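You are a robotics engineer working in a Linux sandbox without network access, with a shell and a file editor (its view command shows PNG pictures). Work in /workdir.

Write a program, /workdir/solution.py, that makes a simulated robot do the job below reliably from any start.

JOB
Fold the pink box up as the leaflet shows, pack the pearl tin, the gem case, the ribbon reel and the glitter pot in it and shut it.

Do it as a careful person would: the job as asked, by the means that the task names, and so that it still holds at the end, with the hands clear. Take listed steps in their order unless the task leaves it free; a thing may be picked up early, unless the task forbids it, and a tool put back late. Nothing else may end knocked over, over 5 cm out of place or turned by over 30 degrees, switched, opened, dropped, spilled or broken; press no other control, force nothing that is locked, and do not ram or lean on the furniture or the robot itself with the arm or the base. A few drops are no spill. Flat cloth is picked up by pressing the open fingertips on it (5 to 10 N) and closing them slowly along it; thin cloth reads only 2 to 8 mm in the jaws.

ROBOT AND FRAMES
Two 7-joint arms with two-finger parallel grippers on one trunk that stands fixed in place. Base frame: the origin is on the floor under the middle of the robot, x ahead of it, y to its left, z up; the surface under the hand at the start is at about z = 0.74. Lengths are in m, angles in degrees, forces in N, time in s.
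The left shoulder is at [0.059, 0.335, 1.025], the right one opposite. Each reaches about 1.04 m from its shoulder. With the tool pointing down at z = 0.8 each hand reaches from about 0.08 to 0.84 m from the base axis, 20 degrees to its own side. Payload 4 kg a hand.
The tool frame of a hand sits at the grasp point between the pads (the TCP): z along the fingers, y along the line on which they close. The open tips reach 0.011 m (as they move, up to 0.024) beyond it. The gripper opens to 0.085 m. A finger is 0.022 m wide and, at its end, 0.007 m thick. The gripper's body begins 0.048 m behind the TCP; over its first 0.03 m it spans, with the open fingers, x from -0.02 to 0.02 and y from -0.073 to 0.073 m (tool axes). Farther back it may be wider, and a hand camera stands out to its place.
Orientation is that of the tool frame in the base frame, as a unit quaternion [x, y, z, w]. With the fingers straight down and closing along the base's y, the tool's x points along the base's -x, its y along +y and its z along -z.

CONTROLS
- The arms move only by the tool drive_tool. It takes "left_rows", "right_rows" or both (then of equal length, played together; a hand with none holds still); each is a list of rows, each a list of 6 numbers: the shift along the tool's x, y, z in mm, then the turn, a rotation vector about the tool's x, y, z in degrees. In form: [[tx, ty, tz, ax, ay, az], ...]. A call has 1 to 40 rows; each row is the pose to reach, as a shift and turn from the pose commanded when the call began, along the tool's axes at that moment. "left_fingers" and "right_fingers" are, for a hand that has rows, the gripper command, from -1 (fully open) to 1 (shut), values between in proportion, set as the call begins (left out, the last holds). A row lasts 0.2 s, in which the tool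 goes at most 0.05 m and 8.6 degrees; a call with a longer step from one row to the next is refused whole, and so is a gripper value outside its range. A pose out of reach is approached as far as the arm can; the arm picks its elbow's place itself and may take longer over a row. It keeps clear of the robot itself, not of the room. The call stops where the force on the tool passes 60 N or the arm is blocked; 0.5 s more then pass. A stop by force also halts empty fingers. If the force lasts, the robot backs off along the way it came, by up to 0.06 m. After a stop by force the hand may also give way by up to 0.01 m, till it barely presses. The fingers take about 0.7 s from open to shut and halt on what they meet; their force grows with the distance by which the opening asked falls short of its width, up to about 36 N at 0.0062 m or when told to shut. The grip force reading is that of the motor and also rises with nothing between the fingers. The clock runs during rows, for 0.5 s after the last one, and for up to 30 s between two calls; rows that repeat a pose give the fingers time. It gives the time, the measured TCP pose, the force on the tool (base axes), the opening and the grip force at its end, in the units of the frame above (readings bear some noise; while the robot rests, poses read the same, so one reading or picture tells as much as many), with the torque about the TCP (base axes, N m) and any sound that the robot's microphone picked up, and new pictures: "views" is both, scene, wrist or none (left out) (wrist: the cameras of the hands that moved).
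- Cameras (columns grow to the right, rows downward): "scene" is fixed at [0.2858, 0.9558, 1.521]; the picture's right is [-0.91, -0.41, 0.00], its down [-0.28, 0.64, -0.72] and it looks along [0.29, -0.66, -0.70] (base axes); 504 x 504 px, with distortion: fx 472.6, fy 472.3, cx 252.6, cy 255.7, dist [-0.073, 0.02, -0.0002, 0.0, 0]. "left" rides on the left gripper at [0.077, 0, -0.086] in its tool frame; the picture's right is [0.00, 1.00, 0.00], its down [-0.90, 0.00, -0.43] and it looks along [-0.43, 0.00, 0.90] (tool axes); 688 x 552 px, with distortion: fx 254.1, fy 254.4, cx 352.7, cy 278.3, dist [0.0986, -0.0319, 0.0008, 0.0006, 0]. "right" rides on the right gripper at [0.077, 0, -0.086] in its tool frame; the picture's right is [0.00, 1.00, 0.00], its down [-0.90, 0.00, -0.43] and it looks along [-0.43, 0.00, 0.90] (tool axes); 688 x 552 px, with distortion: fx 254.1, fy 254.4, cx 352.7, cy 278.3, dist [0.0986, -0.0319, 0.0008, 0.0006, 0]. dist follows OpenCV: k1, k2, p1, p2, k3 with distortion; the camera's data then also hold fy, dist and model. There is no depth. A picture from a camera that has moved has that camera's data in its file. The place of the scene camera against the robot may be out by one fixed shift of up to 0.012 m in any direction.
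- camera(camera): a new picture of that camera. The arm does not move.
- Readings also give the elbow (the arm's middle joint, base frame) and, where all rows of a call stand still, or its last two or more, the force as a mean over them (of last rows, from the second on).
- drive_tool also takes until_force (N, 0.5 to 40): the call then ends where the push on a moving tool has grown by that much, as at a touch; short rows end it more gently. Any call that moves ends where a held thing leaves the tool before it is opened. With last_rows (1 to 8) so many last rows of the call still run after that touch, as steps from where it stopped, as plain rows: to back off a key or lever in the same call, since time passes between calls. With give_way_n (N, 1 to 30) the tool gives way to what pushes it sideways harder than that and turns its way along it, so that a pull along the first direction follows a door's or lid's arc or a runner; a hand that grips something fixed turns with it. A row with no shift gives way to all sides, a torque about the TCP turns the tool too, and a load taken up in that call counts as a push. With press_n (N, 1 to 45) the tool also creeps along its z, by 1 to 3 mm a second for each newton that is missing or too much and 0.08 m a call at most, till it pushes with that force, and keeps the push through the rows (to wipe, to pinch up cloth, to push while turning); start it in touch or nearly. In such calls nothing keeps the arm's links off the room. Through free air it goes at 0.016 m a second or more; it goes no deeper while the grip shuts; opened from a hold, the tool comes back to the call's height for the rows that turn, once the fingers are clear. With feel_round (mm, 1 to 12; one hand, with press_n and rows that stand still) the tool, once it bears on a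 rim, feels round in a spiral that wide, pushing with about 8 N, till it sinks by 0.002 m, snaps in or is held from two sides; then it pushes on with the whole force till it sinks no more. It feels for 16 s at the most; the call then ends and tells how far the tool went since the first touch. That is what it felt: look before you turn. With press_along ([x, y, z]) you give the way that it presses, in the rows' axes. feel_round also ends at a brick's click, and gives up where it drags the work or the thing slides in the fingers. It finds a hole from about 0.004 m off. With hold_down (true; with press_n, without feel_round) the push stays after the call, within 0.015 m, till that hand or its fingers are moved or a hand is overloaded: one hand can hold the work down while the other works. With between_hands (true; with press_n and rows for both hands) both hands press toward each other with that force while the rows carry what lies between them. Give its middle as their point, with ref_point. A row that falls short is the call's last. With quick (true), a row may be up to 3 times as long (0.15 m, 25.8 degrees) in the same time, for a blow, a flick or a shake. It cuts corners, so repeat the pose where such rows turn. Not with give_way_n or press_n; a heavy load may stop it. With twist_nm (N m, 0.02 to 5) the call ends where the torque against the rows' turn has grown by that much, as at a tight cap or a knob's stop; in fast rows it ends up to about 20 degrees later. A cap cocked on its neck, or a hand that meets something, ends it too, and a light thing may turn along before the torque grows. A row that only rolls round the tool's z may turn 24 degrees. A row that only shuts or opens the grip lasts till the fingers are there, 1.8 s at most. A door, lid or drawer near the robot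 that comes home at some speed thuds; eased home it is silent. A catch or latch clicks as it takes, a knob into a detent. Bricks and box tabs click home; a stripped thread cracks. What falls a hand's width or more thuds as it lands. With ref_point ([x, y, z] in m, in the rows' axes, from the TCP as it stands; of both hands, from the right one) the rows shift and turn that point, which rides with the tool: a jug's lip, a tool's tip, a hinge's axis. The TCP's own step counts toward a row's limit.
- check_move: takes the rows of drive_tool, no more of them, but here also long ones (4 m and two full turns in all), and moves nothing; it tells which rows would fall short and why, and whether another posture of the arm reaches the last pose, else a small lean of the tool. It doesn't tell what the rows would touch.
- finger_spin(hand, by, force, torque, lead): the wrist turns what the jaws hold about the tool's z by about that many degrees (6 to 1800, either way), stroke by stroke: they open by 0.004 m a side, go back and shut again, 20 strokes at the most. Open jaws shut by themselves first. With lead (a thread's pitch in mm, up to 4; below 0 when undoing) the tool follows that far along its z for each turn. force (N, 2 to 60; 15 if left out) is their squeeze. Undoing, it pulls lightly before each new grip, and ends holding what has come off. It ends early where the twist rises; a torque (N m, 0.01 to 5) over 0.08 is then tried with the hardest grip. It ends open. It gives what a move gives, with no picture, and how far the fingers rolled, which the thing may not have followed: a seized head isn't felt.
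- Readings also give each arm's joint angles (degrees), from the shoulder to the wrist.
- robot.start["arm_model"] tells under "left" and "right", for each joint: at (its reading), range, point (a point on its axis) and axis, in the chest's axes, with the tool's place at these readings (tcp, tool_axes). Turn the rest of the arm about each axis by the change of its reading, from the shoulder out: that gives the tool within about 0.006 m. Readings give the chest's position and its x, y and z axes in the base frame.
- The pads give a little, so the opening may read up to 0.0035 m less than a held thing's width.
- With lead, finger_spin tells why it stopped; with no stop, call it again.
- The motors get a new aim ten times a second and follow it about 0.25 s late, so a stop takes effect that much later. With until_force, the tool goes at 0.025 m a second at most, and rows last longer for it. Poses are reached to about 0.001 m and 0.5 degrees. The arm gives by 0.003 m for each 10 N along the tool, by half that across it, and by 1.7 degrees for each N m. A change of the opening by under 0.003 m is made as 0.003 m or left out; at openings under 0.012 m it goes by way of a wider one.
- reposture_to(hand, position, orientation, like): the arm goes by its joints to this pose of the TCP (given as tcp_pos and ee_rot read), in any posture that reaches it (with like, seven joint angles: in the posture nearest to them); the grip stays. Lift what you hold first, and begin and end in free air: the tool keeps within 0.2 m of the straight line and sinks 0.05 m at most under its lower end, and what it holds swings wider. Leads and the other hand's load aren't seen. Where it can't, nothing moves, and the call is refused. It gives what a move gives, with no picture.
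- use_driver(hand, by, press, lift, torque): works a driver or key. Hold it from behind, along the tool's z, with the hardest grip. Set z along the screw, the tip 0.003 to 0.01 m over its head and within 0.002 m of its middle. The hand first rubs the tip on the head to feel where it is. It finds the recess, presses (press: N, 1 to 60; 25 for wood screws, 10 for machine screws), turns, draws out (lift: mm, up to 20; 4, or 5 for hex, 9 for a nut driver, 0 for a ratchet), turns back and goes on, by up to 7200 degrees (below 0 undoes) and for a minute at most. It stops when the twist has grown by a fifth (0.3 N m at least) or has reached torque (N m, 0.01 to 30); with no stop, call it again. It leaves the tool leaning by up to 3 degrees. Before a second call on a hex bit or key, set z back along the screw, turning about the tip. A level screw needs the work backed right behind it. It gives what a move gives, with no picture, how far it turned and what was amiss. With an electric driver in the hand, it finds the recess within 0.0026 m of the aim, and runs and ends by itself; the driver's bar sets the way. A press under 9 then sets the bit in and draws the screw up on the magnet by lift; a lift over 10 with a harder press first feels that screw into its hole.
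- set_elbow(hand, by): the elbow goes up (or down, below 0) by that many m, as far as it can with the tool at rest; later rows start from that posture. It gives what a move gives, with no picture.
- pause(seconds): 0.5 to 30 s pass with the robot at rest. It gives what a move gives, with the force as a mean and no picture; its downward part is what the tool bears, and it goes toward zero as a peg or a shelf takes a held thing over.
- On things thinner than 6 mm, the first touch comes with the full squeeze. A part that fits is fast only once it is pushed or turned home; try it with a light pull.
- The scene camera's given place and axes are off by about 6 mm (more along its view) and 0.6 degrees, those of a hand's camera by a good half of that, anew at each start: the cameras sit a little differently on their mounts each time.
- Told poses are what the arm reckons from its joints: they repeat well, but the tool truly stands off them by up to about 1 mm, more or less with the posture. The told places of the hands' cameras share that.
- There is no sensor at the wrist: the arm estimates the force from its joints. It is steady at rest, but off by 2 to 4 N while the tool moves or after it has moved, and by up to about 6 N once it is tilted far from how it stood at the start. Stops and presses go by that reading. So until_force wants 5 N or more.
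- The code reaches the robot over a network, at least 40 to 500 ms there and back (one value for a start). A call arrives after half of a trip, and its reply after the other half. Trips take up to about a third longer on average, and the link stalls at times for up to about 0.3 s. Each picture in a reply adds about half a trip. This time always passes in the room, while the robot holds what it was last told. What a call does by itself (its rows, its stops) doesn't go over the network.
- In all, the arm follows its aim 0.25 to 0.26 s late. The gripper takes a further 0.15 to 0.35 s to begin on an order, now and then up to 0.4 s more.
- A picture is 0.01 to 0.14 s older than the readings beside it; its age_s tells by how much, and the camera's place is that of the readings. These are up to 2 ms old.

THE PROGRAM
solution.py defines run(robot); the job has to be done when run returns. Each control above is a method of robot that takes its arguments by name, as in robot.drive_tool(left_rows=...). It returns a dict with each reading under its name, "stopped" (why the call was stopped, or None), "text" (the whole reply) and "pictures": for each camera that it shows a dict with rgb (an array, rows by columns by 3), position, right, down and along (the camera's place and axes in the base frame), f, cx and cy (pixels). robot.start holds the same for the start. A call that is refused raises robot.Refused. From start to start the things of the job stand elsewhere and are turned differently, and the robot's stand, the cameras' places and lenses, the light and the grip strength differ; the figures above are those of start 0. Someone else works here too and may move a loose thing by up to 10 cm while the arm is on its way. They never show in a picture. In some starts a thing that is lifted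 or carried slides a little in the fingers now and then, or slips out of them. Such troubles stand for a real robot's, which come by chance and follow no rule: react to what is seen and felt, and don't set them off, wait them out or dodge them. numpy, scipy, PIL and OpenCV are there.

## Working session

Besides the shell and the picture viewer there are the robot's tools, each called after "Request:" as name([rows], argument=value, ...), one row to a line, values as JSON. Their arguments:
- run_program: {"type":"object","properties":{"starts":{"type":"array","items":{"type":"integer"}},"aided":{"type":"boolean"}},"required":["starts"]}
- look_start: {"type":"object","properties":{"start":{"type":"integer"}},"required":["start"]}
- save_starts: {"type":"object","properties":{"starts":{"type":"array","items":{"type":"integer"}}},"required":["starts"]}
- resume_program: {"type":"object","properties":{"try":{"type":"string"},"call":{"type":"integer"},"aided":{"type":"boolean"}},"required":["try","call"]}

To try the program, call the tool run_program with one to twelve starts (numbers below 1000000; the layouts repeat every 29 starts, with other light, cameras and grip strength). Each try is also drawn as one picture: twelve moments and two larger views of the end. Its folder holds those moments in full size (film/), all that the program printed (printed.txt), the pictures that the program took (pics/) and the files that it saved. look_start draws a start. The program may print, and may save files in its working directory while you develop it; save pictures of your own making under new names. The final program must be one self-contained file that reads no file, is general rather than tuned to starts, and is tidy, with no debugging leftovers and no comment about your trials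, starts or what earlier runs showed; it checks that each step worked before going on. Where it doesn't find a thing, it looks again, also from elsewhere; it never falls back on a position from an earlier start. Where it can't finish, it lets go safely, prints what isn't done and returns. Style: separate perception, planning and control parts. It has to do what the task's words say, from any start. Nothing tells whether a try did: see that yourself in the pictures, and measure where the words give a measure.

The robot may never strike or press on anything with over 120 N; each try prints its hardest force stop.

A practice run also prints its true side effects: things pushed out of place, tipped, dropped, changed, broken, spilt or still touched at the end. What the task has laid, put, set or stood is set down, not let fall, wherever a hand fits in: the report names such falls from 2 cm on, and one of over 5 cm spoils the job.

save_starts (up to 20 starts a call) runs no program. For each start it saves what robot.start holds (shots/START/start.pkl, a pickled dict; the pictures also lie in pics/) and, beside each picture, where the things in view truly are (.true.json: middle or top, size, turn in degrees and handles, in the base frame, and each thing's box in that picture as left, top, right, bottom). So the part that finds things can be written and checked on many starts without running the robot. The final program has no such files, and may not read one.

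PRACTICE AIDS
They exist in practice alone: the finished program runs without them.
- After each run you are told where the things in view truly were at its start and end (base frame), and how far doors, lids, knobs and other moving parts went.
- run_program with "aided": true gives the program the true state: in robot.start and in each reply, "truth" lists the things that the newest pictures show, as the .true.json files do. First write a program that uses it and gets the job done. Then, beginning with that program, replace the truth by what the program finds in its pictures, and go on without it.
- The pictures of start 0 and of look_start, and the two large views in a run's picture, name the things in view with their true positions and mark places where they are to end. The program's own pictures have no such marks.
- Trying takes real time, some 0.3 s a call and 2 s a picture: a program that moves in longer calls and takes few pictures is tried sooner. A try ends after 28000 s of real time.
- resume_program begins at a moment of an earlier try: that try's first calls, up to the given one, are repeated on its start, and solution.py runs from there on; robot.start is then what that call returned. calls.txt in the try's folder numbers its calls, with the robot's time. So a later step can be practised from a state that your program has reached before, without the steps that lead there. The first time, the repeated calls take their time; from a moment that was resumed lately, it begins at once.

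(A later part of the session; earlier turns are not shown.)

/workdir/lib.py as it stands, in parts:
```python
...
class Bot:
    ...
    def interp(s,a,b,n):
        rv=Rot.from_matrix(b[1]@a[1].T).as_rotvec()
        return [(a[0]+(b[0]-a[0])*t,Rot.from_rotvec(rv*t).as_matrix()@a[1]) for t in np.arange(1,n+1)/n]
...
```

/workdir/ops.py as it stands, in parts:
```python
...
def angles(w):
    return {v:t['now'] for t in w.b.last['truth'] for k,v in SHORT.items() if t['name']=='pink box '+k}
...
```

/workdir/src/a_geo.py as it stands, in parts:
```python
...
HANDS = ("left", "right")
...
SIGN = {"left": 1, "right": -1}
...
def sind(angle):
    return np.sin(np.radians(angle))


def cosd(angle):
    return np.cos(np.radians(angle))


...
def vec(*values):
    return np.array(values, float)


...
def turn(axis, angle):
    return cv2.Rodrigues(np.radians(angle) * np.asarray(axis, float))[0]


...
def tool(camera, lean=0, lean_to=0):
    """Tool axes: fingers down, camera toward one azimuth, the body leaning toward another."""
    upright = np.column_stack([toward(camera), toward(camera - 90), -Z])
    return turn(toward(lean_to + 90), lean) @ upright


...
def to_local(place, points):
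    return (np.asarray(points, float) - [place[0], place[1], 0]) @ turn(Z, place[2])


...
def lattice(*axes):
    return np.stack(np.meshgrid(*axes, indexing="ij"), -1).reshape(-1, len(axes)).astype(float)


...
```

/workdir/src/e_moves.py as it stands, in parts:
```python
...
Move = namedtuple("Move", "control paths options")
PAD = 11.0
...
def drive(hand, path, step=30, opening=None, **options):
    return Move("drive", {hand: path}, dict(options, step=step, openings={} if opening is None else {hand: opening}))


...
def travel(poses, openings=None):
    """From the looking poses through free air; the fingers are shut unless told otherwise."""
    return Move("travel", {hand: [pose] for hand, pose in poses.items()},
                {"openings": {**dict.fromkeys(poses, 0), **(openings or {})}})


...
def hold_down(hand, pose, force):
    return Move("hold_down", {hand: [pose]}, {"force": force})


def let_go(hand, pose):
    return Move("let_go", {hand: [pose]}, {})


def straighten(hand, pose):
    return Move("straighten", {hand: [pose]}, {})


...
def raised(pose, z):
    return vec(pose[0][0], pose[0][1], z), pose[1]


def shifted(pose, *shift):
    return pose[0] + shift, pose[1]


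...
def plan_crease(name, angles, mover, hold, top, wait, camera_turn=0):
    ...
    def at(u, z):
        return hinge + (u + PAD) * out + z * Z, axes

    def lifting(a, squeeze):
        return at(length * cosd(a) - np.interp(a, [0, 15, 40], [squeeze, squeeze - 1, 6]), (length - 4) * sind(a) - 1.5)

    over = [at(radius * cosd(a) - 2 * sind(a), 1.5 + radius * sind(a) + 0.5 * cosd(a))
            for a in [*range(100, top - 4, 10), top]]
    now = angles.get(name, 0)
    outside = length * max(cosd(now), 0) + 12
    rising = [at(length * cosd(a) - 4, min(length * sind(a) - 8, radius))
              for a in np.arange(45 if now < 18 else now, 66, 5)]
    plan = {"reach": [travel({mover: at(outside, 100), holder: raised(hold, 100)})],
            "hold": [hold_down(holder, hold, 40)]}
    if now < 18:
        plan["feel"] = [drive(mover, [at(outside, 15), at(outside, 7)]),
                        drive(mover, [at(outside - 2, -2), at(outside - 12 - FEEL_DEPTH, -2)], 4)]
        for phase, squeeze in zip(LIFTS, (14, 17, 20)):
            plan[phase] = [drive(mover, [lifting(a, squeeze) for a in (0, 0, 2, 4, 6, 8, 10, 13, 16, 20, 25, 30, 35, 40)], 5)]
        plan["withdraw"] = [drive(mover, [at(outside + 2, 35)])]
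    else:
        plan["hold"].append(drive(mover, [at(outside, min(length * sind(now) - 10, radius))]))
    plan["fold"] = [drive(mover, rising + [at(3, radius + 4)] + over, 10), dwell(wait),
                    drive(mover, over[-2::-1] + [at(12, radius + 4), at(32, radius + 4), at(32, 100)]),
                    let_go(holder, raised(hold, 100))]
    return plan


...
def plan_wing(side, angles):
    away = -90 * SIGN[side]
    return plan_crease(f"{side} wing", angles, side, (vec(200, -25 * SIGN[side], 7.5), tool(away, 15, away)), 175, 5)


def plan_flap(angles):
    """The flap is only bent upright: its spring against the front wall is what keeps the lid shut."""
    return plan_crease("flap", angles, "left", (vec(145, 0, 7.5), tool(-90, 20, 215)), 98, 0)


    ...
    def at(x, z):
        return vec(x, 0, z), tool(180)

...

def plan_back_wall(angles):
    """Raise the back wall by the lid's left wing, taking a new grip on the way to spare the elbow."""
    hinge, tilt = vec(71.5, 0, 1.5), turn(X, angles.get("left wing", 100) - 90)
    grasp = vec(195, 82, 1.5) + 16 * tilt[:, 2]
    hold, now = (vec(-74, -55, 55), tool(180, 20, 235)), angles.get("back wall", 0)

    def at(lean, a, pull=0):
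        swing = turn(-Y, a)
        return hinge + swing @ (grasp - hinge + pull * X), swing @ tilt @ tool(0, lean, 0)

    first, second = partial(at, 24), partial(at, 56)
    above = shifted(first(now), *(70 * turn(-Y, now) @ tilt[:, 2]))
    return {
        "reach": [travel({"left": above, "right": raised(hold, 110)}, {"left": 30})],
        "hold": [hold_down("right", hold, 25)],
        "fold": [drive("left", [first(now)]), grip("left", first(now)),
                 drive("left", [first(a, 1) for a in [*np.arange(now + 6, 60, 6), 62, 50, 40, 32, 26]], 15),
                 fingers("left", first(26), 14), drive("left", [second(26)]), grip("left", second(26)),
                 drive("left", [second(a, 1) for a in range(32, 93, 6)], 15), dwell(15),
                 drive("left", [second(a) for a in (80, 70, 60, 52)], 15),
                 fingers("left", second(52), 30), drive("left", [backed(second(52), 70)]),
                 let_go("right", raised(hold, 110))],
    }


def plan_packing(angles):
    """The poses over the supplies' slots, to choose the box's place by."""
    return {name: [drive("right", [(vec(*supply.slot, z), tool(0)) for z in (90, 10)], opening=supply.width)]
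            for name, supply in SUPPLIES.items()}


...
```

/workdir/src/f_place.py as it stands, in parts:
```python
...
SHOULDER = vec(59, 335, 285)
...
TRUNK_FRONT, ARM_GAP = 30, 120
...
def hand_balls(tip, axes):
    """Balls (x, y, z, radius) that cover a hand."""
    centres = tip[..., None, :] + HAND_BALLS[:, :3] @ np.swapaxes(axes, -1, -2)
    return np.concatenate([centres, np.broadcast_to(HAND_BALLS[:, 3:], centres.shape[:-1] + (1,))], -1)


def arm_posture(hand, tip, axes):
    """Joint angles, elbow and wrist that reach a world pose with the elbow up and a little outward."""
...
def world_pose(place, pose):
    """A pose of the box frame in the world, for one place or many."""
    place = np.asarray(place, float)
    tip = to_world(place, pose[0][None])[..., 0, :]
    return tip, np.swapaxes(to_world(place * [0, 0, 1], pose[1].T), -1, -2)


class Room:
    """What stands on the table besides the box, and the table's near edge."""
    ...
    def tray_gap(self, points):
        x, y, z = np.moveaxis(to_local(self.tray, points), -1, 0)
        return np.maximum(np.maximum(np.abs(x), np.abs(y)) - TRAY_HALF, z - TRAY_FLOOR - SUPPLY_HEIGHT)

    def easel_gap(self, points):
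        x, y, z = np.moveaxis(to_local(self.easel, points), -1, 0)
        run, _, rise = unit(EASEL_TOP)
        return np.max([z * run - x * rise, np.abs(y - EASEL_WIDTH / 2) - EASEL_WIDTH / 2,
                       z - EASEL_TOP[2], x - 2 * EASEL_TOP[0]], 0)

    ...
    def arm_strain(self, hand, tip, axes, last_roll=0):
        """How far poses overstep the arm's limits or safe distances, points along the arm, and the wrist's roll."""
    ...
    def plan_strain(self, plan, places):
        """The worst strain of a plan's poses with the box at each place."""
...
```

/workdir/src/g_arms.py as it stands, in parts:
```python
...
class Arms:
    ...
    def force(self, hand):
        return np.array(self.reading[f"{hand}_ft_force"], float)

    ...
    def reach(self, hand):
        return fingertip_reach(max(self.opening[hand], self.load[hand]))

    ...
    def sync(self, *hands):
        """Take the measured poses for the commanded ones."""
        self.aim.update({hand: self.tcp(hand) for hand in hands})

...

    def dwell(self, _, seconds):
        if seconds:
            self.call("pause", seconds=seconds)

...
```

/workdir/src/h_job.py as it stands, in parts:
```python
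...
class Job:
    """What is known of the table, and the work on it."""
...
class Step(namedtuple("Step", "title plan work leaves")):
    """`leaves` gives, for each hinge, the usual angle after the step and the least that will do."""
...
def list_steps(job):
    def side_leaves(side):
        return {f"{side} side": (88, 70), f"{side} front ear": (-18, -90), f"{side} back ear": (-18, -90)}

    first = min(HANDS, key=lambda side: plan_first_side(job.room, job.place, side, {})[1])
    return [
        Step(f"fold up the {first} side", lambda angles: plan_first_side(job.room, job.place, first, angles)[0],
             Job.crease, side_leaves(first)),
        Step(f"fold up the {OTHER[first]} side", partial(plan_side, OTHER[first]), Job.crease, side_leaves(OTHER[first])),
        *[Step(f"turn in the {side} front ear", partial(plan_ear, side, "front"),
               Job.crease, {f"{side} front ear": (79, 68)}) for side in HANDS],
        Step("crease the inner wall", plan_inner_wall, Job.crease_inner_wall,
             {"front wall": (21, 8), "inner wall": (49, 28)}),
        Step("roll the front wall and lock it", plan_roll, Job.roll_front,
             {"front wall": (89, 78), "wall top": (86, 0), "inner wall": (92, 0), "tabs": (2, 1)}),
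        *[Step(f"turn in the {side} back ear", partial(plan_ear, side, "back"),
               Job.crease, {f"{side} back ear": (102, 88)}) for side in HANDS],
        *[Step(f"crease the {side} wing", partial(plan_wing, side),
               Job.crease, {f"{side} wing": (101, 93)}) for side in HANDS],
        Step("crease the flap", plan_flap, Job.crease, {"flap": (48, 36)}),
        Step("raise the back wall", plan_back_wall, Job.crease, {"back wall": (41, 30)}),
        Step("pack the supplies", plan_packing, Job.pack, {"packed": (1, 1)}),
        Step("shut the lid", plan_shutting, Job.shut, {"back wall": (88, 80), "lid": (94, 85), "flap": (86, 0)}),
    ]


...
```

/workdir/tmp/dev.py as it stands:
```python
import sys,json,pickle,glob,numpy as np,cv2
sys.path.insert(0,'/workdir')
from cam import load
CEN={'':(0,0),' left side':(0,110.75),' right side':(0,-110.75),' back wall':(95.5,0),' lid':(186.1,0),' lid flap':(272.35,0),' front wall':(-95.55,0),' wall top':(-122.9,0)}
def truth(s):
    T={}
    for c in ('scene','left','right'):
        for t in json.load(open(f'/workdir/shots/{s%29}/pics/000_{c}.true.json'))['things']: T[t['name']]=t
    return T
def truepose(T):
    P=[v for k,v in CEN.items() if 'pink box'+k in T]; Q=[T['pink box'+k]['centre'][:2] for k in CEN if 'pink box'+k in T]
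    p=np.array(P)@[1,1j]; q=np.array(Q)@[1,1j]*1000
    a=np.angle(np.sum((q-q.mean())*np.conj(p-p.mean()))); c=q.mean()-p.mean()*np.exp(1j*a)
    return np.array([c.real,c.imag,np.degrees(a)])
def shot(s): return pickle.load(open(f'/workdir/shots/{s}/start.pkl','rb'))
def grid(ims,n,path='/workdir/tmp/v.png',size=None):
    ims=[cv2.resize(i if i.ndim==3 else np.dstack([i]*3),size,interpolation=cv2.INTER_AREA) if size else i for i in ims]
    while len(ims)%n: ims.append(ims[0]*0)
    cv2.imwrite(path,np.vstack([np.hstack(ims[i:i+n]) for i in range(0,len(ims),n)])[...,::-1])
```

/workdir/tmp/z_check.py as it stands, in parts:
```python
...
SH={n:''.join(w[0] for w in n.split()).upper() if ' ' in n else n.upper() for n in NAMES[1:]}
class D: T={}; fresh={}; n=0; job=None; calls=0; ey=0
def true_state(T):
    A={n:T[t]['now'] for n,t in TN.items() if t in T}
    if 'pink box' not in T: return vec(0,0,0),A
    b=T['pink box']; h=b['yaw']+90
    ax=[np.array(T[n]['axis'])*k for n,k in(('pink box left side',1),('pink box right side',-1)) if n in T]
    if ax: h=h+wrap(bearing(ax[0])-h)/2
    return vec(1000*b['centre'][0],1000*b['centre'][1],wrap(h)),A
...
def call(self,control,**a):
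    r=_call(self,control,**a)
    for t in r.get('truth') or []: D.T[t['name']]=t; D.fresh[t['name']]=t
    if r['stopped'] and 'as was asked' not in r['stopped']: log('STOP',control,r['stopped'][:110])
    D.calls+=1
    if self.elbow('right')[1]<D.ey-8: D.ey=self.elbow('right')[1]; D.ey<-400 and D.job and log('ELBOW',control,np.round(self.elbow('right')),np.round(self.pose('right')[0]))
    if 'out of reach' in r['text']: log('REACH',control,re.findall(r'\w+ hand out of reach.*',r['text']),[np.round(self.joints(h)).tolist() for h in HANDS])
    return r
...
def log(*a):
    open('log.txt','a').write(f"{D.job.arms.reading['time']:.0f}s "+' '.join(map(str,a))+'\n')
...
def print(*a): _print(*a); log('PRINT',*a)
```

```bash
cd /workdir; ls pics | head; ls runs/003_start0 runs/003_start0/pics runs/004_start8 runs/004_start8/pics runs/005_start0/pics | head -120; cat tmp/mkres.py; cat tmp/z_trace.py; cat build.py
```

```text
runs/003_start0:
calls.txt
film
film.png
pics
printed.txt
solution.py

runs/003_start0/pics:
000_left.json
000_left.png
000_right.json
000_right.png
000_scene.json
000_scene.png
002_left.json
002_left.png
004_left.json
004_left.png
007_left.json
007_left.png
009_left.json
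009_left.png
013_left.json
013_left.png
016_left.json
016_left.png
018_left.json
018_left.png
019_scene.json
019_scene.png

runs/004_start8:
calls.txt
film
film.png
pics
printed.txt
solution.py

runs/004_start8/pics:
000_left.json
000_left.png
000_right.json
000_right.png
000_scene.json
000_scene.png
006_left.json
006_left.png
006_scene.json
006_scene.png

runs/005_start0/pics:
000_left.json
000_left.png
000_right.json
000_right.png
000_scene.json
000_scene.png
006_left.json
006_left.png
006_scene.json
006_scene.png
# usage: mkres.py RUNDIR 'title part' [nsteps] -> tmp/z_res.py ; prints call number
import sys
st=[eval(l) for l in open(sys.argv[1]+'/states.txt')]
s=[x for x in st if sys.argv[2] in x[1]][0]
n=int(sys.argv[3]) if len(sys.argv)>3 else 99
open('tmp/z_res.py','w').write(f'''
STATE={s!r}
def run(robot):
    job=Job(robot); D.job=job; D.calls=STATE[0]; D.inner=False
    job.place=vec(*STATE[2]); job.angles=dict(STATE[3]); job.room=Room(vec(*STATE[4][0]),vec(*STATE[4][1]),STATE[4][2]); job.mounts={{k:vec(*v) for k,v in STATE[5].items()}}
    job.arms.opening={{h:0.0 if job.arms.width(h)<2 else job.arms.width(h) for h in HANDS}}
    steps=list_steps(job); i=[k for k,s in enumerate(steps) if s.title==STATE[1]][0]
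    for k in range(i,min(len(steps),i+{n})): job.carry_out(steps[k],steps[k+1:])
''')
print('call',s[0],s[1])
_perform=Job.perform
D.tracing=False; D.k=0
def note(self,label):
    self.arms.call('camera',camera='scene'); tp,tA=true_state(D.T)
    log('  ',label,'box',np.round(to_local(self.place,vec(*tp[:2],0))[:2],1),round(tp[2]-self.place[2],1),' '.join(f"{SH[n]} {tA.get(n,999):.0f}" for n in WATCH),*[np.round(self.arms.force(h)@turn(Z,self.place[2])).astype(int) for h in HANDS])
def perform(self,moves):
    t=False
    for m in moves:
        if D.tracing and len(m.paths)==2 and m.control=='drive' and len(m.paths['left'])>1:
            for i in range(len(m.paths['left'])):
                t=_perform(self,[Move('drive',{h:p[i:i+1] for h,p in m.paths.items()},m.options)]); note(self,f'via{i}')
            continue
        t=_perform(self,[m])
        if D.tracing: note(self,m.control+' '+'+'.join(m.paths))
    return t
Job.perform=perform
_shut=Job.shut
def shut(self,plan):
    D.tracing=True
    try: _shut(self,plan)
    finally: D.tracing=False
Job.shut=shut
WATCH=['back wall','lid','flap','left wing','right wing','front wall']
import glob,sys
files=sorted(glob.glob('/workdir/src/[a-y]_*.py'))
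text=''.join(open(f).read() for f in files)
for extra in sys.argv[1:]: text+='\n\n'+open(extra).read()
compile(text,'solution.py','exec')
open('/workdir/solution.py','w').write(text)
print(len(text.splitlines()),'lines')
```

```bash
cd /workdir; python3 -c "
from PIL import Image
ims=[Image.open(f'runs/003_start0/pics/{n}_left.png').resize((344,276)) for n in ('002','004','007','009','013','016','018')]
o=Image.new('RGB',(344*4,552))
for i,m in enumerate(ims): o.paste(m,(344*(i%4),276*(i//4)))
o.save('tmp/a.png')"
```

```text
(no output)
```

View /workdir/tmp/a.png

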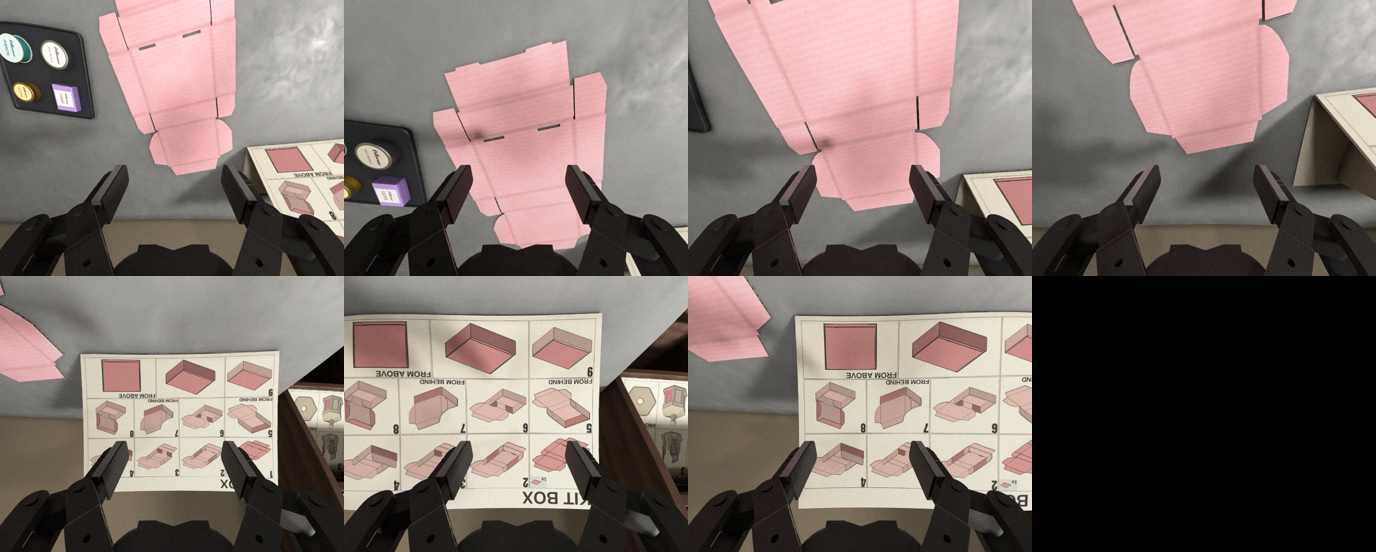

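```bash
cd /workdir; mkdir -p bak; cp -r src bak/src_073; python3 - <<'E'
import re
p='src/e_moves.py'; s=open(p).read()
old=s[s.index('def plan_back_wall(angles):'):s.index('def plan_packing(angles):')]
new='''def plan_back_wall(angles):
    """Hold the back wall down and tip the box up against it; when let go, the box rocks back with the wall raised."""
    hold, upright = (vec(92, 0, 8), tool(90, 35, 15)), (vec(90, 0, 26), tool(90))
    now = angles.get("back wall", 0)

    def pushing(a, gap=0):
        """The fingers' side at the box's lower front edge."""
        squeeze, below, lean = (np.interp(a, [0, 15, 45, 90], part) for part in ([8, 8, 6, 2], [0, 5, 14, 22], [0, 0, 0, 20]))
        return vec(71.5 - PAD - 144.5 * cosd(a) + squeeze - gap, 0, 1 + 143 * sind(a) - below), tool(180, lean, 270)

    start = max(now - 5, 0)
    return {
        "reach": [travel({"left": raised(upright, 130), "right": raised(pushing(0, 25), 130)})],
        "hold": [drive("left", [upright]), drive("left", [hold], 8), hold_down("left", hold, 40)],
        "fold": [drive("right", [pushing(start, 25)]),
                 drive("right", [pushing(start, 10), pushing(start)], 4),
                 drive("right", [pushing(a) for a in np.arange(start, 12, 1.5)] + [pushing(a) for a in np.linspace(max(start, 12), 92, 17)], 15),
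                 dwell(15),
                 drive("right", [pushing(a) for a in (80, 70, 60, 50)] + [pushing(45, 40), raised(pushing(45, 40), 170)], 20),
                 rock_back("left", upright), drive("left", [raised(upright, 170)])],
    }


'''
s=s.replace(old,new)
s=s.replace('''def straighten(hand, pose):''','''def rock_back(hand, pose):
    return Move("rock_back", {hand: [pose]}, {})


def straighten(hand, pose):''')
s=s.replace('''    plan = {"reach": [travel({mover: at(outside, 100), holder: raised(hold, 100)})],''','''    high = 180 if angles.get("back wall", 0) > 10 else 100
    plan = {"reach": [travel({mover: at(outside, high), holder: raised(hold, high)})],''')
s=s.replace('''at(32, radius + 4), at(32, 100)]),
                    let_go(holder, raised(hold, 100))]''','''at(32, radius + 4), at(32, high)]),
                    let_go(holder, raised(hold, high))]''')
open(p,'w').write(s)
p='src/g_arms.py'; s=open(p).read()
s=s.replace('''    def dwell(self, _, seconds):''','''    def rock_back(self, paths):
        """End a press slowly, so that what was tipped by it settles gently."""
        self.sync(*paths)
        self.drive(paths, 3)

    def dwell(self, _, seconds):''')
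open(p,'w').write(s)
p='src/h_job.py'; s=open(p).read()
bw='''        Step("raise the back wall", plan_back_wall, Job.crease, {"back wall": (41, 30)}),\n'''
s=s.replace(bw,'').replace('''        *[Step(f"crease the {side} wing"''',bw+'''        *[Step(f"crease the {side} wing"''')
open(p,'w').write(s)
E
cat > tmp/t_f.py <<'E'
exec(open('/workdir/tmp/parts.py').read())
import ast
for run in ('160','153','167','163'):
  L=[ast.literal_eval(l) for l in open(f'runs/073_start{run}/states.txt')]
  c,t,place,ang,room,m=[x for x in L if 'left wing' in x[1]][0]
  room=Room(np.array(room[0]),np.array(room[1]),room[2]); place=np.array(place)
  print(run,c,place,room.easel,room.tray)
  P=lattice([380,400,420,440,460,480,500],[60,110,160,210,260],[0])
  if run=='160':
    print(room.plan_strain(plan_back_wall(ang),P).reshape(7,5))
    print(room.plan_strain(plan_flap({**ang,'back wall':41}),P).reshape(7,5))
  print([round(room.plan_strain(p,place[None])[0],1) for p in (plan_back_wall(ang),plan_wing('left',{'back wall':41}),plan_wing('right',{'back wall':41}),plan_flap({'back wall':41}))])
E
OMP_NUM_THREADS=1 python3 tmp/t_f.py; grep -n "look" runs/073_start160/log.txt | cut -c1-110
```

```text
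160 222 [437.9 159.1   4. ] [849.5 330.4  13. ] [421.6 -80.    9.3]
[[ 0.   0.   0.   1.6  5.9]
 [ 0.   0.   0.3  3.4  9.1]
 [ 0.   0.   2.2  6.  12.2]
 [ 0.   1.6  4.2  8.7 15.2]
 [ 1.6  3.8  6.2 11.2 17.8]
 [18.3  5.9  8.3 13.3 20.1]
 [37.4 23.9 13.7 15.1 22. ]]
[[ 14.6   6.6   4.1   1.4   0. ]
 [ 32.1  15.2   1.4   0.    0. ]
 [ 49.7  33.2  19.7   9.4   2.5]
 [ 67.5  51.3  38.2  28.1  21.4]
 [ 85.3  69.5  56.7  46.9  40.3]
 [103.3  87.8  75.3  65.7  59.3]
 [121.3 106.2  93.9  84.6  78.3]]
[np.float64(1.2), np.float64(25.4), np.float64(22.4), np.float64(30.9)]
153 269 [447.4 110.4   3.6] [762.6 177.3  12.6] [ 481.6 -136.    -1.2]
[np.float64(0.0), np.float64(7.1), np.float64(4.9), np.float64(51.9)]
167 223 [517.8  27.7  -8.5] [558.2 327.   -9.3] [ 451.6 -245.6   -1.2]
[np.float64(83.2), np.float64(29.0), np.float64(27.8), np.float64(163.0)]
163 242 [409.5 181.8   0.2] [506.8 568.  -14.4] [378.4 -17.6   5.7]
[np.float64(2.4), np.float64(3.1), np.float64(0.0), np.float64(4.9)]
2:48s 2 look [531 228 -16] err  q0.84  
3:93s 4 look [533 231 -16] err  q0.88 LS 88/999 LFE -15/999 LBE -13/999 
4:140s 6 look [536 232 -16] err  q0.75 RS 86/999 RFE -7/999 RBE 3/999 
5:166s 8 look [537 234 -16] err  q0.73 LFE 74/999 
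6:201s 10 look [432 158   4] err  q0.76  
7:225s 12 look [432 158   4] err  q0.78 RFE 68/999 
8:293s 14 look [433 158   3] err  q0.79 FW 23/999 IW 49/999 clicks 0
9:359s 16 look [436 156   4] err  q0.65 FW 90/999 WT 86/999 IW 92/999 clicks 2
10:406s 18 look [437 157   4] err  q0.65 LBE 76/999 
11:453s 20 look [438 158   4] err  q0.62 LBE 102/999 
12:492s 22 look [438 159   4] err  q0.62 RBE 84/999 
13:521s 24 look [409 158   5] err  q0.64  
14:559s 26 look [410 161   4] err  q0.63 LW 102/999 
15:597s 28 look [413 161   4] err  q0.52 RW 100/999 
16:635s 30 look [414 162   4] err  q0.52 FLAP 52/999 
17:712s 32 look [415 164   4] err  q0.55 BW 41/999 
31:842s 51 look [414 164   4] err  q0.62  
32:918s 53 look [415 164   5] err  q0.86 BW 87/999 LID 93/999 FLAP 86/999 
```

```bash
cd /workdir; cat > tmp/t_why.py <<'E'
def why(room,plan,place):
    last={};rolls=dict.fromkeys(HANDS,0);lines={}
    place=np.array(place,float)
    for ph,moves in plan.items():
      for mi,move in enumerate(moves):
        for hand,path in move.paths.items():
          for pose in path:
            tip,axes=world_pose(place,pose)
            j,e,w=arm_posture(hand,tip,axes); b=hand_balls(tip,axes)
            s,lines[hand],rolls[hand]=room.arm_strain(hand,tip,axes,rolls[hand])
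            T=dict(span=np.linalg.norm(w-SHOULDER*[1,SIGN[hand],1])-715,q4=2*(j[3]-141),q6=j[5]-108,roll=abs(rolls[hand])-166,tray=8-(room.tray_gap(b[:,:3])-b[:,3]).min(),easel=20-(room.easel_gap(b[:,:3])-b[:,3]).min())
            if len(lines)==2: T['gap']=(ARM_GAP-np.linalg.norm(lines['left'][:,None]-lines['right'][None],axis=-1).min())/2
            T={k:round(float(v)) for k,v in T.items() if v>1}
            if T: print('  ',ph,mi,hand,np.round(pose[0]),T)
E
cat > tmp/t_f.py <<'E'
exec(open('/workdir/tmp/parts.py').read())
exec(open('/workdir/tmp/t_why.py').read())
import ast
L=[ast.literal_eval(l) for l in open(f'runs/073_start160/states.txt')]
c,t,place,ang,room,m=[x for x in L if 'left wing' in x[1]][0]
room=Room(np.array(room[0]),np.array(room[1]),room[2]); place=np.array(place)
for a in (0,41):
  print(a,'wing'); why(room,plan_wing('left',{'back wall':a}),[410,160,4])
  print(a,'flap'); why(room,plan_flap({'back wall':a}),[410,160,4])
print('bw'); why(room,plan_back_wall({}),[430,230,4])
E
OMP_NUM_THREADS=1 python3 tmp/t_f.py
```

```text
0 wing
0 flap
41 wing
   reach 0 right [200. -25. 180.] {'span': 4}
   fold 3 right [200. -25. 180.] {'span': 4}
41 flap
   reach 0 left [315.   0. 180.] {'span': 5}
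bw
   fold 5 left [90.  0. 26.] {'gap': 6}
   fold 6 left [ 90.   0. 170.] {'gap': 5}
```

```bash
cd /workdir; python3 - <<'E'
p='src/e_moves.py'; s=open(p).read()
s=s.replace('''    high = 180 if angles.get("back wall", 0) > 10 else 100
    plan = {"reach": [travel({mover: at(outside, high), holder: raised(hold, high)})],''','''    plan = {"reach": [travel({mover: above(at(outside, 0)), holder: above(hold)})],''')
s=s.replace('''at(32, radius + 4), at(32, high)]),
                    let_go(holder, raised(hold, high))]''','''at(32, radius + 4), above(at(32, 0))]),
                    let_go(holder, above(hold))]''')
s=s.replace('''    def lifting(a, squeeze):
        return at(length''','''    def above(pose):
        """Over a raised lid the hands stand higher, and lean back to keep within reach."""
        return raised(pose, 100) if angles.get("back wall", 0) < 10 else (raised(pose, 180)[0], turn(-Y, 12) @ pose[1])

    def lifting(a, squeeze):
        return at(length''')
s=s.replace("raised(pushing(45, 40), 170)]","shifted(pushing(45, 60), 0, -40, 60)]")
open(p,'w').write(s)
E
cat > tmp/z_trace.py <<'E'
_perform=Job.perform
D.tracing=False; D.k=0
def note(self,label):
    self.arms.call('camera',camera='scene'); tp,tA=true_state(D.T)
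    log('  ',label,'box',np.round(to_local(self.place,vec(*tp[:2],0))[:2],1),round(tp[2]-self.place[2],1),' '.join(f"{SH[n]} {tA.get(n,999):.0f}" for n in WATCH),*[np.round(self.arms.force(h)@turn(Z,self.place[2])).astype(int) for h in HANDS],*[np.round(to_local(self.place,self.arms.pose(h)[0])).astype(int) for h in HANDS])
def perform(self,moves):
    t=False
    for m in moves:
        n=len(next(iter(m.paths.values()),[]))
        if D.tracing and m.control=='drive' and n>CHUNK:
            for i in range(0,n,CHUNK):
                t=_perform(self,[Move('drive',{h:p[i:i+CHUNK] for h,p in m.paths.items()},m.options)]); note(self,f'via{i}')
            continue
        t=_perform(self,[m])
        if D.tracing: note(self,m.control+' '+'+'.join(m.paths))
    return t
Job.perform=perform
_carry2=Job.carry_out
def carry_out(self,step,later):
    global CHUNK
    k=[v for t,v in TRACE.items() if t in step.title]
    D.tracing=bool(k); CHUNK=k[0] if k else 99
    _carry2(self,step,later)
Job.carry_out=carry_out
WATCH=['back wall','lid','flap','left wing','right wing']
TRACE={'back wall':4,'left wing':99}
E
python3 tmp/mkres.py runs/073_start160 'left wing' 4; sed -i "s/'crease the left wing'/'raise the back wall'/" tmp/z_res.py; python3 build.py tmp/z_check.py tmp/z_trace.py tmp/z_res.py; OMP_NUM_THREADS=1 python3 tmp/t_f.py
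```

```text
call 222 crease the left wing
1827 lines
0 wing
0 flap
41 wing
41 flap
bw
```

Request:
resume_program(try="073_start160", call=222, aided=true)

```text
start 160: the program crashed; ended at 715 s after 131 calls; force stops 0; side effects: none; picture: runs/074_start160/film.png
truly, at the start (base frame, m): pink box middle [0.532, 0.23, 0.741], turned -106.0 degrees; pearl tin middle [0.458, -0.029, 0.754], turned -80.0 degrees; pink box inside top [0.534, 0.229, 0.743], turned -106.0 degrees; gem case middle [0.472, -0.112, 0.754], turned -80.0 degrees; ribbon reel middle [0.375, -0.043, 0.754], turned -80.0 degrees; glitter pot middle [0.389, -0.126, 0.754], turned -80.0 degrees; pink box front wall middle [0.44, 0.256, 0.741], turned to -0.0 degrees (shut 90.0, open 0.0); pink box wall top middle [0.414, 0.264, 0.741], turned to -0.0 degrees (shut 90.0, open 0.0); supplies tray middle [0.424, -0.077, 0.745], turned -80.0 degrees; pink box inner wall middle [0.388, 0.271, 0.741], turned to 0.0 degrees (shut 90.0, open 0.0); pink box left front ear middle [0.469, 0.363, 0.741], turned to -0.0 degrees (shut 90.0, open 0.0); pink box left side middle [0.563, 0.336, 0.741], turned to 0.0 degrees (shut 90.0, open 0.0); pink box right front ear middle [0.408, 0.151, 0.741], turned to -0.0 degrees (shut 90.0, open 0.0); pink box right side middle [0.501, 0.123, 0.741], turned to 0.0 degrees (shut 90.0, open 0.0); pink box back wall middle [0.624, 0.203, 0.741], turned to -0.0 degrees (shut 90.0, open 0.0); pink box left back ear middle [0.654, 0.309, 0.741], turned to 0.0 degrees (shut 90.0, open 0.0)
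truly, at the end (base frame, m): pink box middle [0.463, 0.162, 0.792], turned -86.0 degrees; pearl tin middle [0.458, -0.029, 0.754], turned -80.0 degrees; pink box inside top [0.465, 0.162, 0.792], turned -86.0 degrees; gem case middle [0.472, -0.112, 0.754], turned -80.0 degrees; ribbon reel middle [0.375, -0.043, 0.754], turned -80.0 degrees; glitter pot middle [0.389, -0.126, 0.754], turned -80.0 degrees; pink box wall top middle [0.448, 0.161, 0.874], turned to 81.7 degrees (shut 90.0, open 0.0); pink box front wall middle [0.428, 0.159, 0.859], turned to 89.5 degrees (shut 90.0, open 0.0); pink box right side middle [0.485, 0.076, 0.809], turned to 88.8 degrees (shut 90.0, open 0.0); pink box left side middle [0.474, 0.249, 0.809], turned to 88.8 degrees (shut 90.0, open 0.0); pink box inner wall middle [0.434, 0.16, 0.855], turned to 97.3 degrees (shut 90.0, open 0.0); pink box left back ear middle [0.521, 0.226, 0.764], turned to 99.2 degrees (shut 90.0, open 0.0); pink box right back ear middle [0.528, 0.105, 0.765], turned to 102.2 degrees (shut 90.0, open 0.0); supplies tray middle [0.424, -0.077, 0.745], turned -80.0 degrees; pink box left lid wing middle [0.624, 0.272, 0.742], turned to 0.1 degrees (shut 90.0, open 0.0); pink box back wall middle [0.538, 0.166, 0.741], turned to 44.6 degrees (shut 90.0, open 0.0)
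truly, parts that move: pink box front wall turns from 90 (shut) to 0 (open) degrees: -0 at the start, -0 to 91.4 on the way, 89.5 at the end; pink box wall top turns from 90 (shut) to 0 (open) degrees: -0 at the start, -0.5 to 82.9 on the way, 81.7 at the end; pink box inner wall turns from 90 (shut) to 0 (open) degrees: 0 at the start, -1 to 130.1 on the way, 97.3 at the end; pink box left front ear turns from 90 (shut) to 0 (open) degrees: -0 at the start, -27.1 to 141.4 on the way, 89.6 at the end; pink box left side turns from 90 (shut) to 0 (open) degrees: 0 at the start, 0 to 145.8 on the way, 88.8 at the end; pink box right front ear turns from 90 (shut) to 0 (open) degrees: -0 at the start, -24.1 to 150.6 on the way, 89.6 at the end; pink box right side turns from 90 (shut) to 0 (open) degrees: 0 at the start, 0 to 144.7 on the way, 88.8 at the end; pink box back wall turns from 90 (shut) to 0 (open) degrees: -0 at the start, -0.7 to 91.4 on the way, 44.6 at the end
Traceback (most recent call last):
  File "solution.py", line 1827, in run
    for k in range(i,min(len(steps),i+4)): job.carry_out(steps[k],steps[k+1:])
                                           ~~~~~~~~~~~~~^^^^^^^^^^^^^^^^^^^^^^
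  File "solution.py", line 1814, in carry_out
    _carry2(self,step,later)
    ~~~~~~~^^^^^^^^^^^^^^^^^
  File "solution.py", line 1786, in carry_out
    _carry(self,step,later)
    ~~~~~~^^^^^^^^^^^^^^^^^
  File "solution.py", line 1660, in carry_out
    self.look({name: usual for name, (usual, _) in step.leaves.items() if name in PANELS})
    ~~~~~~~~~^^^^^^^^^^^^^^^^^^^^^^^^^^^^^^^^^^^^^^^^^^^^^^^^^^^^^^^^^^^^^^^^^^^^^^^^^^^^^
  File "solution.py", line 1496, in look
    raise Trouble("the box is not to be seen")
<run_path>.Trouble: the box is not to be seen
```

```bash
cd /workdir; cat runs/074_start160/log.txt | cut -c1-200
```

```text
505s    travel left+right box [1.2 0.9] 0.0 BW 0 LID 999 FLAP 999 LW 999 RW 999 [-1  0  0] [-1  1 -2] [ 91   1 132] [-100    1  130]
508s    drive left box [1.2 0.9] 0.0 BW 0 LID -0 FLAP 999 LW 999 RW 999 [-1 -1  1] [-1  1 -2] [90 -1 25] [-100    1  130]
511s    drive left box [1.2 0.9] 0.0 BW 0 LID -0 FLAP 999 LW 0 RW 0 [0 0 2] [ 0  1 -2] [92 -1  8] [-100    1  130]
514s    hold_down left box [1.2 0.9] 0.0 BW 0 LID 0 FLAP 999 LW 0 RW 0 [-5  3 36] [-1  1 -2] [93 -1  5] [-101    1  130]
516s    drive right box [1.2 0.9] 0.0 BW 0 LID 0 FLAP 999 LW 0 RW 0 [-6  4 40] [ 0  1 -1] [93 -1  5] [-101   -1    0]
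518s    drive right box [2.3 1.8] -0.3 BW 0 LID 0 FLAP 999 LW 0 RW 0 [-4  3 39] [-14  -1   1] [94 -1  5] [-84   0   1]
520s    via0 box [3.3 1.7] -0.3 BW 4 LID 0 FLAP 999 LW 0 RW 0 [-4  3 39] [-8  0 -1] [95 -1  5] [-81   1  10]
522s    via4 box [3.3 1.7] -0.3 BW 9 LID 0 FLAP 999 LW 0 RW 0 [-4  3 39] [-8  2 -2] [95 -2  5] [-79   1  22]
524s    via8 box [8.3 1.4] -0.1 BW 23 LID 0 FLAP 999 LW 0 RW 0 [-4  3 39] [-10  -1   1] [95 -2  5] [-69   1  57]
526s    via12 box [22.3  1.4] -0.0 BW 43 LID 0 FLAP 999 LW 0 RW 0 [-3  3 38] [-17  -6  11] [95 -1  5] [-42   1  97]
528s    via16 box [47.4  1.7] -0.5 BW 68 LID 0 FLAP 999 LW 0 RW 0 [-4  3 39] [-1  2 -1] [95 -2  5] [  7   0 114]
530s    via20 box [71.4  1. ] -2.0 BW 87 LID 0 FLAP 999 LW 0 RW 0 [-4  3 39] [-2  0  1] [95 -2  5] [ 55   0 122]
531s    via24 box [76.4  0.6] 88.0 BW 91 LID 1 FLAP 999 LW 0 RW 0 [-4  3 39] [-6  0  0] [95 -2  5] [ 65   0 121]
547s    dwell  box [76.4  0.6] 88.0 BW 91 LID 1 FLAP 999 LW 0 RW 0 [-3  3 39] [-6  0  0] [95 -2  5] [ 65   0 121]
550s    via0 box [30.3  0.8] -0.1 BW 51 LID 1 FLAP 999 LW 0 RW 0 [-3  2 39] [ 1  2 -1] [95 -2  5] [-27  -1  95]
552s    via4 box [24.3  1.3] 0.0 BW 45 LID 1 FLAP 999 LW 0 RW 0 [-3  3 39] [ 1  2 -2] [95 -2  5] [-96 -40 148]
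556s    rock_back left box [24.3  1.3] 0.0 BW 44 LID 0 FLAP 999 LW 0 RW 0 [-1 -1  0] [ 0  2 -2] [87  1  5] [-96 -40 148]
558s    drive left box [24.3  1.3] 0.0 BW 44 LID 0 FLAP 999 LW 0 RW 0 [-2  0  0] [ 0  2 -2] [ 86   1 149] [-96 -40 148]
571s 2 look [439 161   3] err [-22.6  -1.4  -0.6] q0.37 BW 1/44 
580s 3 look [440 160   4] err [-22.2  -2.1  -0.5] q0.46 BW 0/44 
596s    travel left+right box [22.3  0.8] 0.5 BW 44 LID 0 FLAP 999 LW 0 RW 0 [-1 -1  1] [-2  1 -3] [ 91   0 130] [-101    0  130]
596s 4 glance moved False [22.2  2.1  0.5]
600s    drive left box [22.3  0.8] 0.5 BW 44 LID 0 FLAP 999 LW 0 RW 0 [-1  0  1] [-2  1 -2] [90  0 25] [-101    0  131]
602s    drive left box [22.3  0.8] 0.5 BW 44 LID 0 FLAP 999 LW 0 RW 0 [ 0 -1  1] [-2  1 -2] [91  0  8] [-101    0  131]
605s    hold_down left box [22.3  0.8] 0.5 BW 44 LID 0 FLAP 999 LW 0 RW 0 [-8  2 36] [-2  1 -2] [92 -1  5] [-101    0  131]
607s    drive right box [22.3  0.8] 0.5 BW 44 LID 0 FLAP 999 LW 0 RW 0 [-9  3 40] [-1  1 -2] [92 -1  5] [-101    1    2]
609s    drive right box [22.3  0.8] 0.5 BW 44 LID 0 FLAP 999 LW 0 RW 0 [-8  3 40] [-1  2  0] [92 -1  5] [-76   1   2]
611s    via0 box [22.3  0.8] 0.5 BW 45 LID 0 FLAP 999 LW 0 RW 0 [-8  3 40] [ 0  0 -1] [92 -1  5] [-75  -1  12]
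613s    via4 box [22.3  0.8] 0.5 BW 45 LID 0 FLAP 999 LW 0 RW 0 [-8  3 40] [-1  0 -2] [92 -1  5] [-74   0  24]
615s    via8 box [22.3  0.8] 0.5 BW 45 LID 0 FLAP 999 LW 0 RW 0 [-8  3 40] [ 0  1 -2] [92 -1  5] [-61   0  58]
617s    via12 box [26.3  0.5] 0.2 BW 50 LID 0 FLAP 999 LW 0 RW 0 [-8  3 40] [ 1  0 -1] [92 -1  5] [-32   0  92]
618s    via16 box [46.3  0.3] 0.0 BW 68 LID 0 FLAP 999 LW 0 RW 0 [-8  3 40] [ 0  0 -1] [92 -1  5] [  8  -1 116]
620s    via20 box [70.4  0.8] -1.5 BW 88 LID 0 FLAP 999 LW 0 RW 0 [-8  3 40] [-2  0  0] [92 -1  5] [ 55  -1 122]
622s    via24 box [75.3  0.5] 88.5 BW 91 LID 1 FLAP 999 LW 0 RW 0 [-8  3 39] [-6 -2  2] [92 -1  5] [ 64  -1 123]
638s    dwell  box [75.3  0.5] 88.5 BW 91 LID 1 FLAP 999 LW 0 RW 0 [-7  3 40] [-5 -2  2] [93 -1  5] [ 64  -1 123]
641s    via0 box [29.2  0.3] 0.3 BW 52 LID 1 FLAP 999 LW 0 RW 0 [-7  3 40] [-1  0 -1] [93 -1  5] [-27   0  97]
643s    via4 box [23.3  0.7] 0.5 BW 45 LID 1 FLAP 999 LW 0 RW 0 [-7  3 40] [-2  0 -2] [93 -1  5] [-96 -40 149]
646s    rock_back left box [23.3  0.7] 0.5 BW 45 LID 0 FLAP 999 LW 0 RW 0 [0 0 0] [-2  0 -1] [88  1  5] [-95 -40 148]
648s    drive left box [23.3  0.7] 0.5 BW 45 LID 0 FLAP 999 LW 0 RW 0 [0 0 0] [-2  1 -2] [ 88   2 150] [-95 -40 148]
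662s 5 look [440 161   3] err [-22.6  -1.5  -0.6] q0.38 BW 0/45 
672s 6 look [441 160   3] err [-22.4  -2.2  -0.5] q0.40 BW 0/45 
685s 7 look [441 160   4] err [-22.   -2.3  -0.5] q0.43 BW 0/45 
699s 8 look [441 159   4] err [-22.5  -3.2  -0.2] q0.34 BW 0/45 
714s 9 look [441 159   4] err [-22.3  -3.3  -0.2] q0.41 BW 0/45 
```

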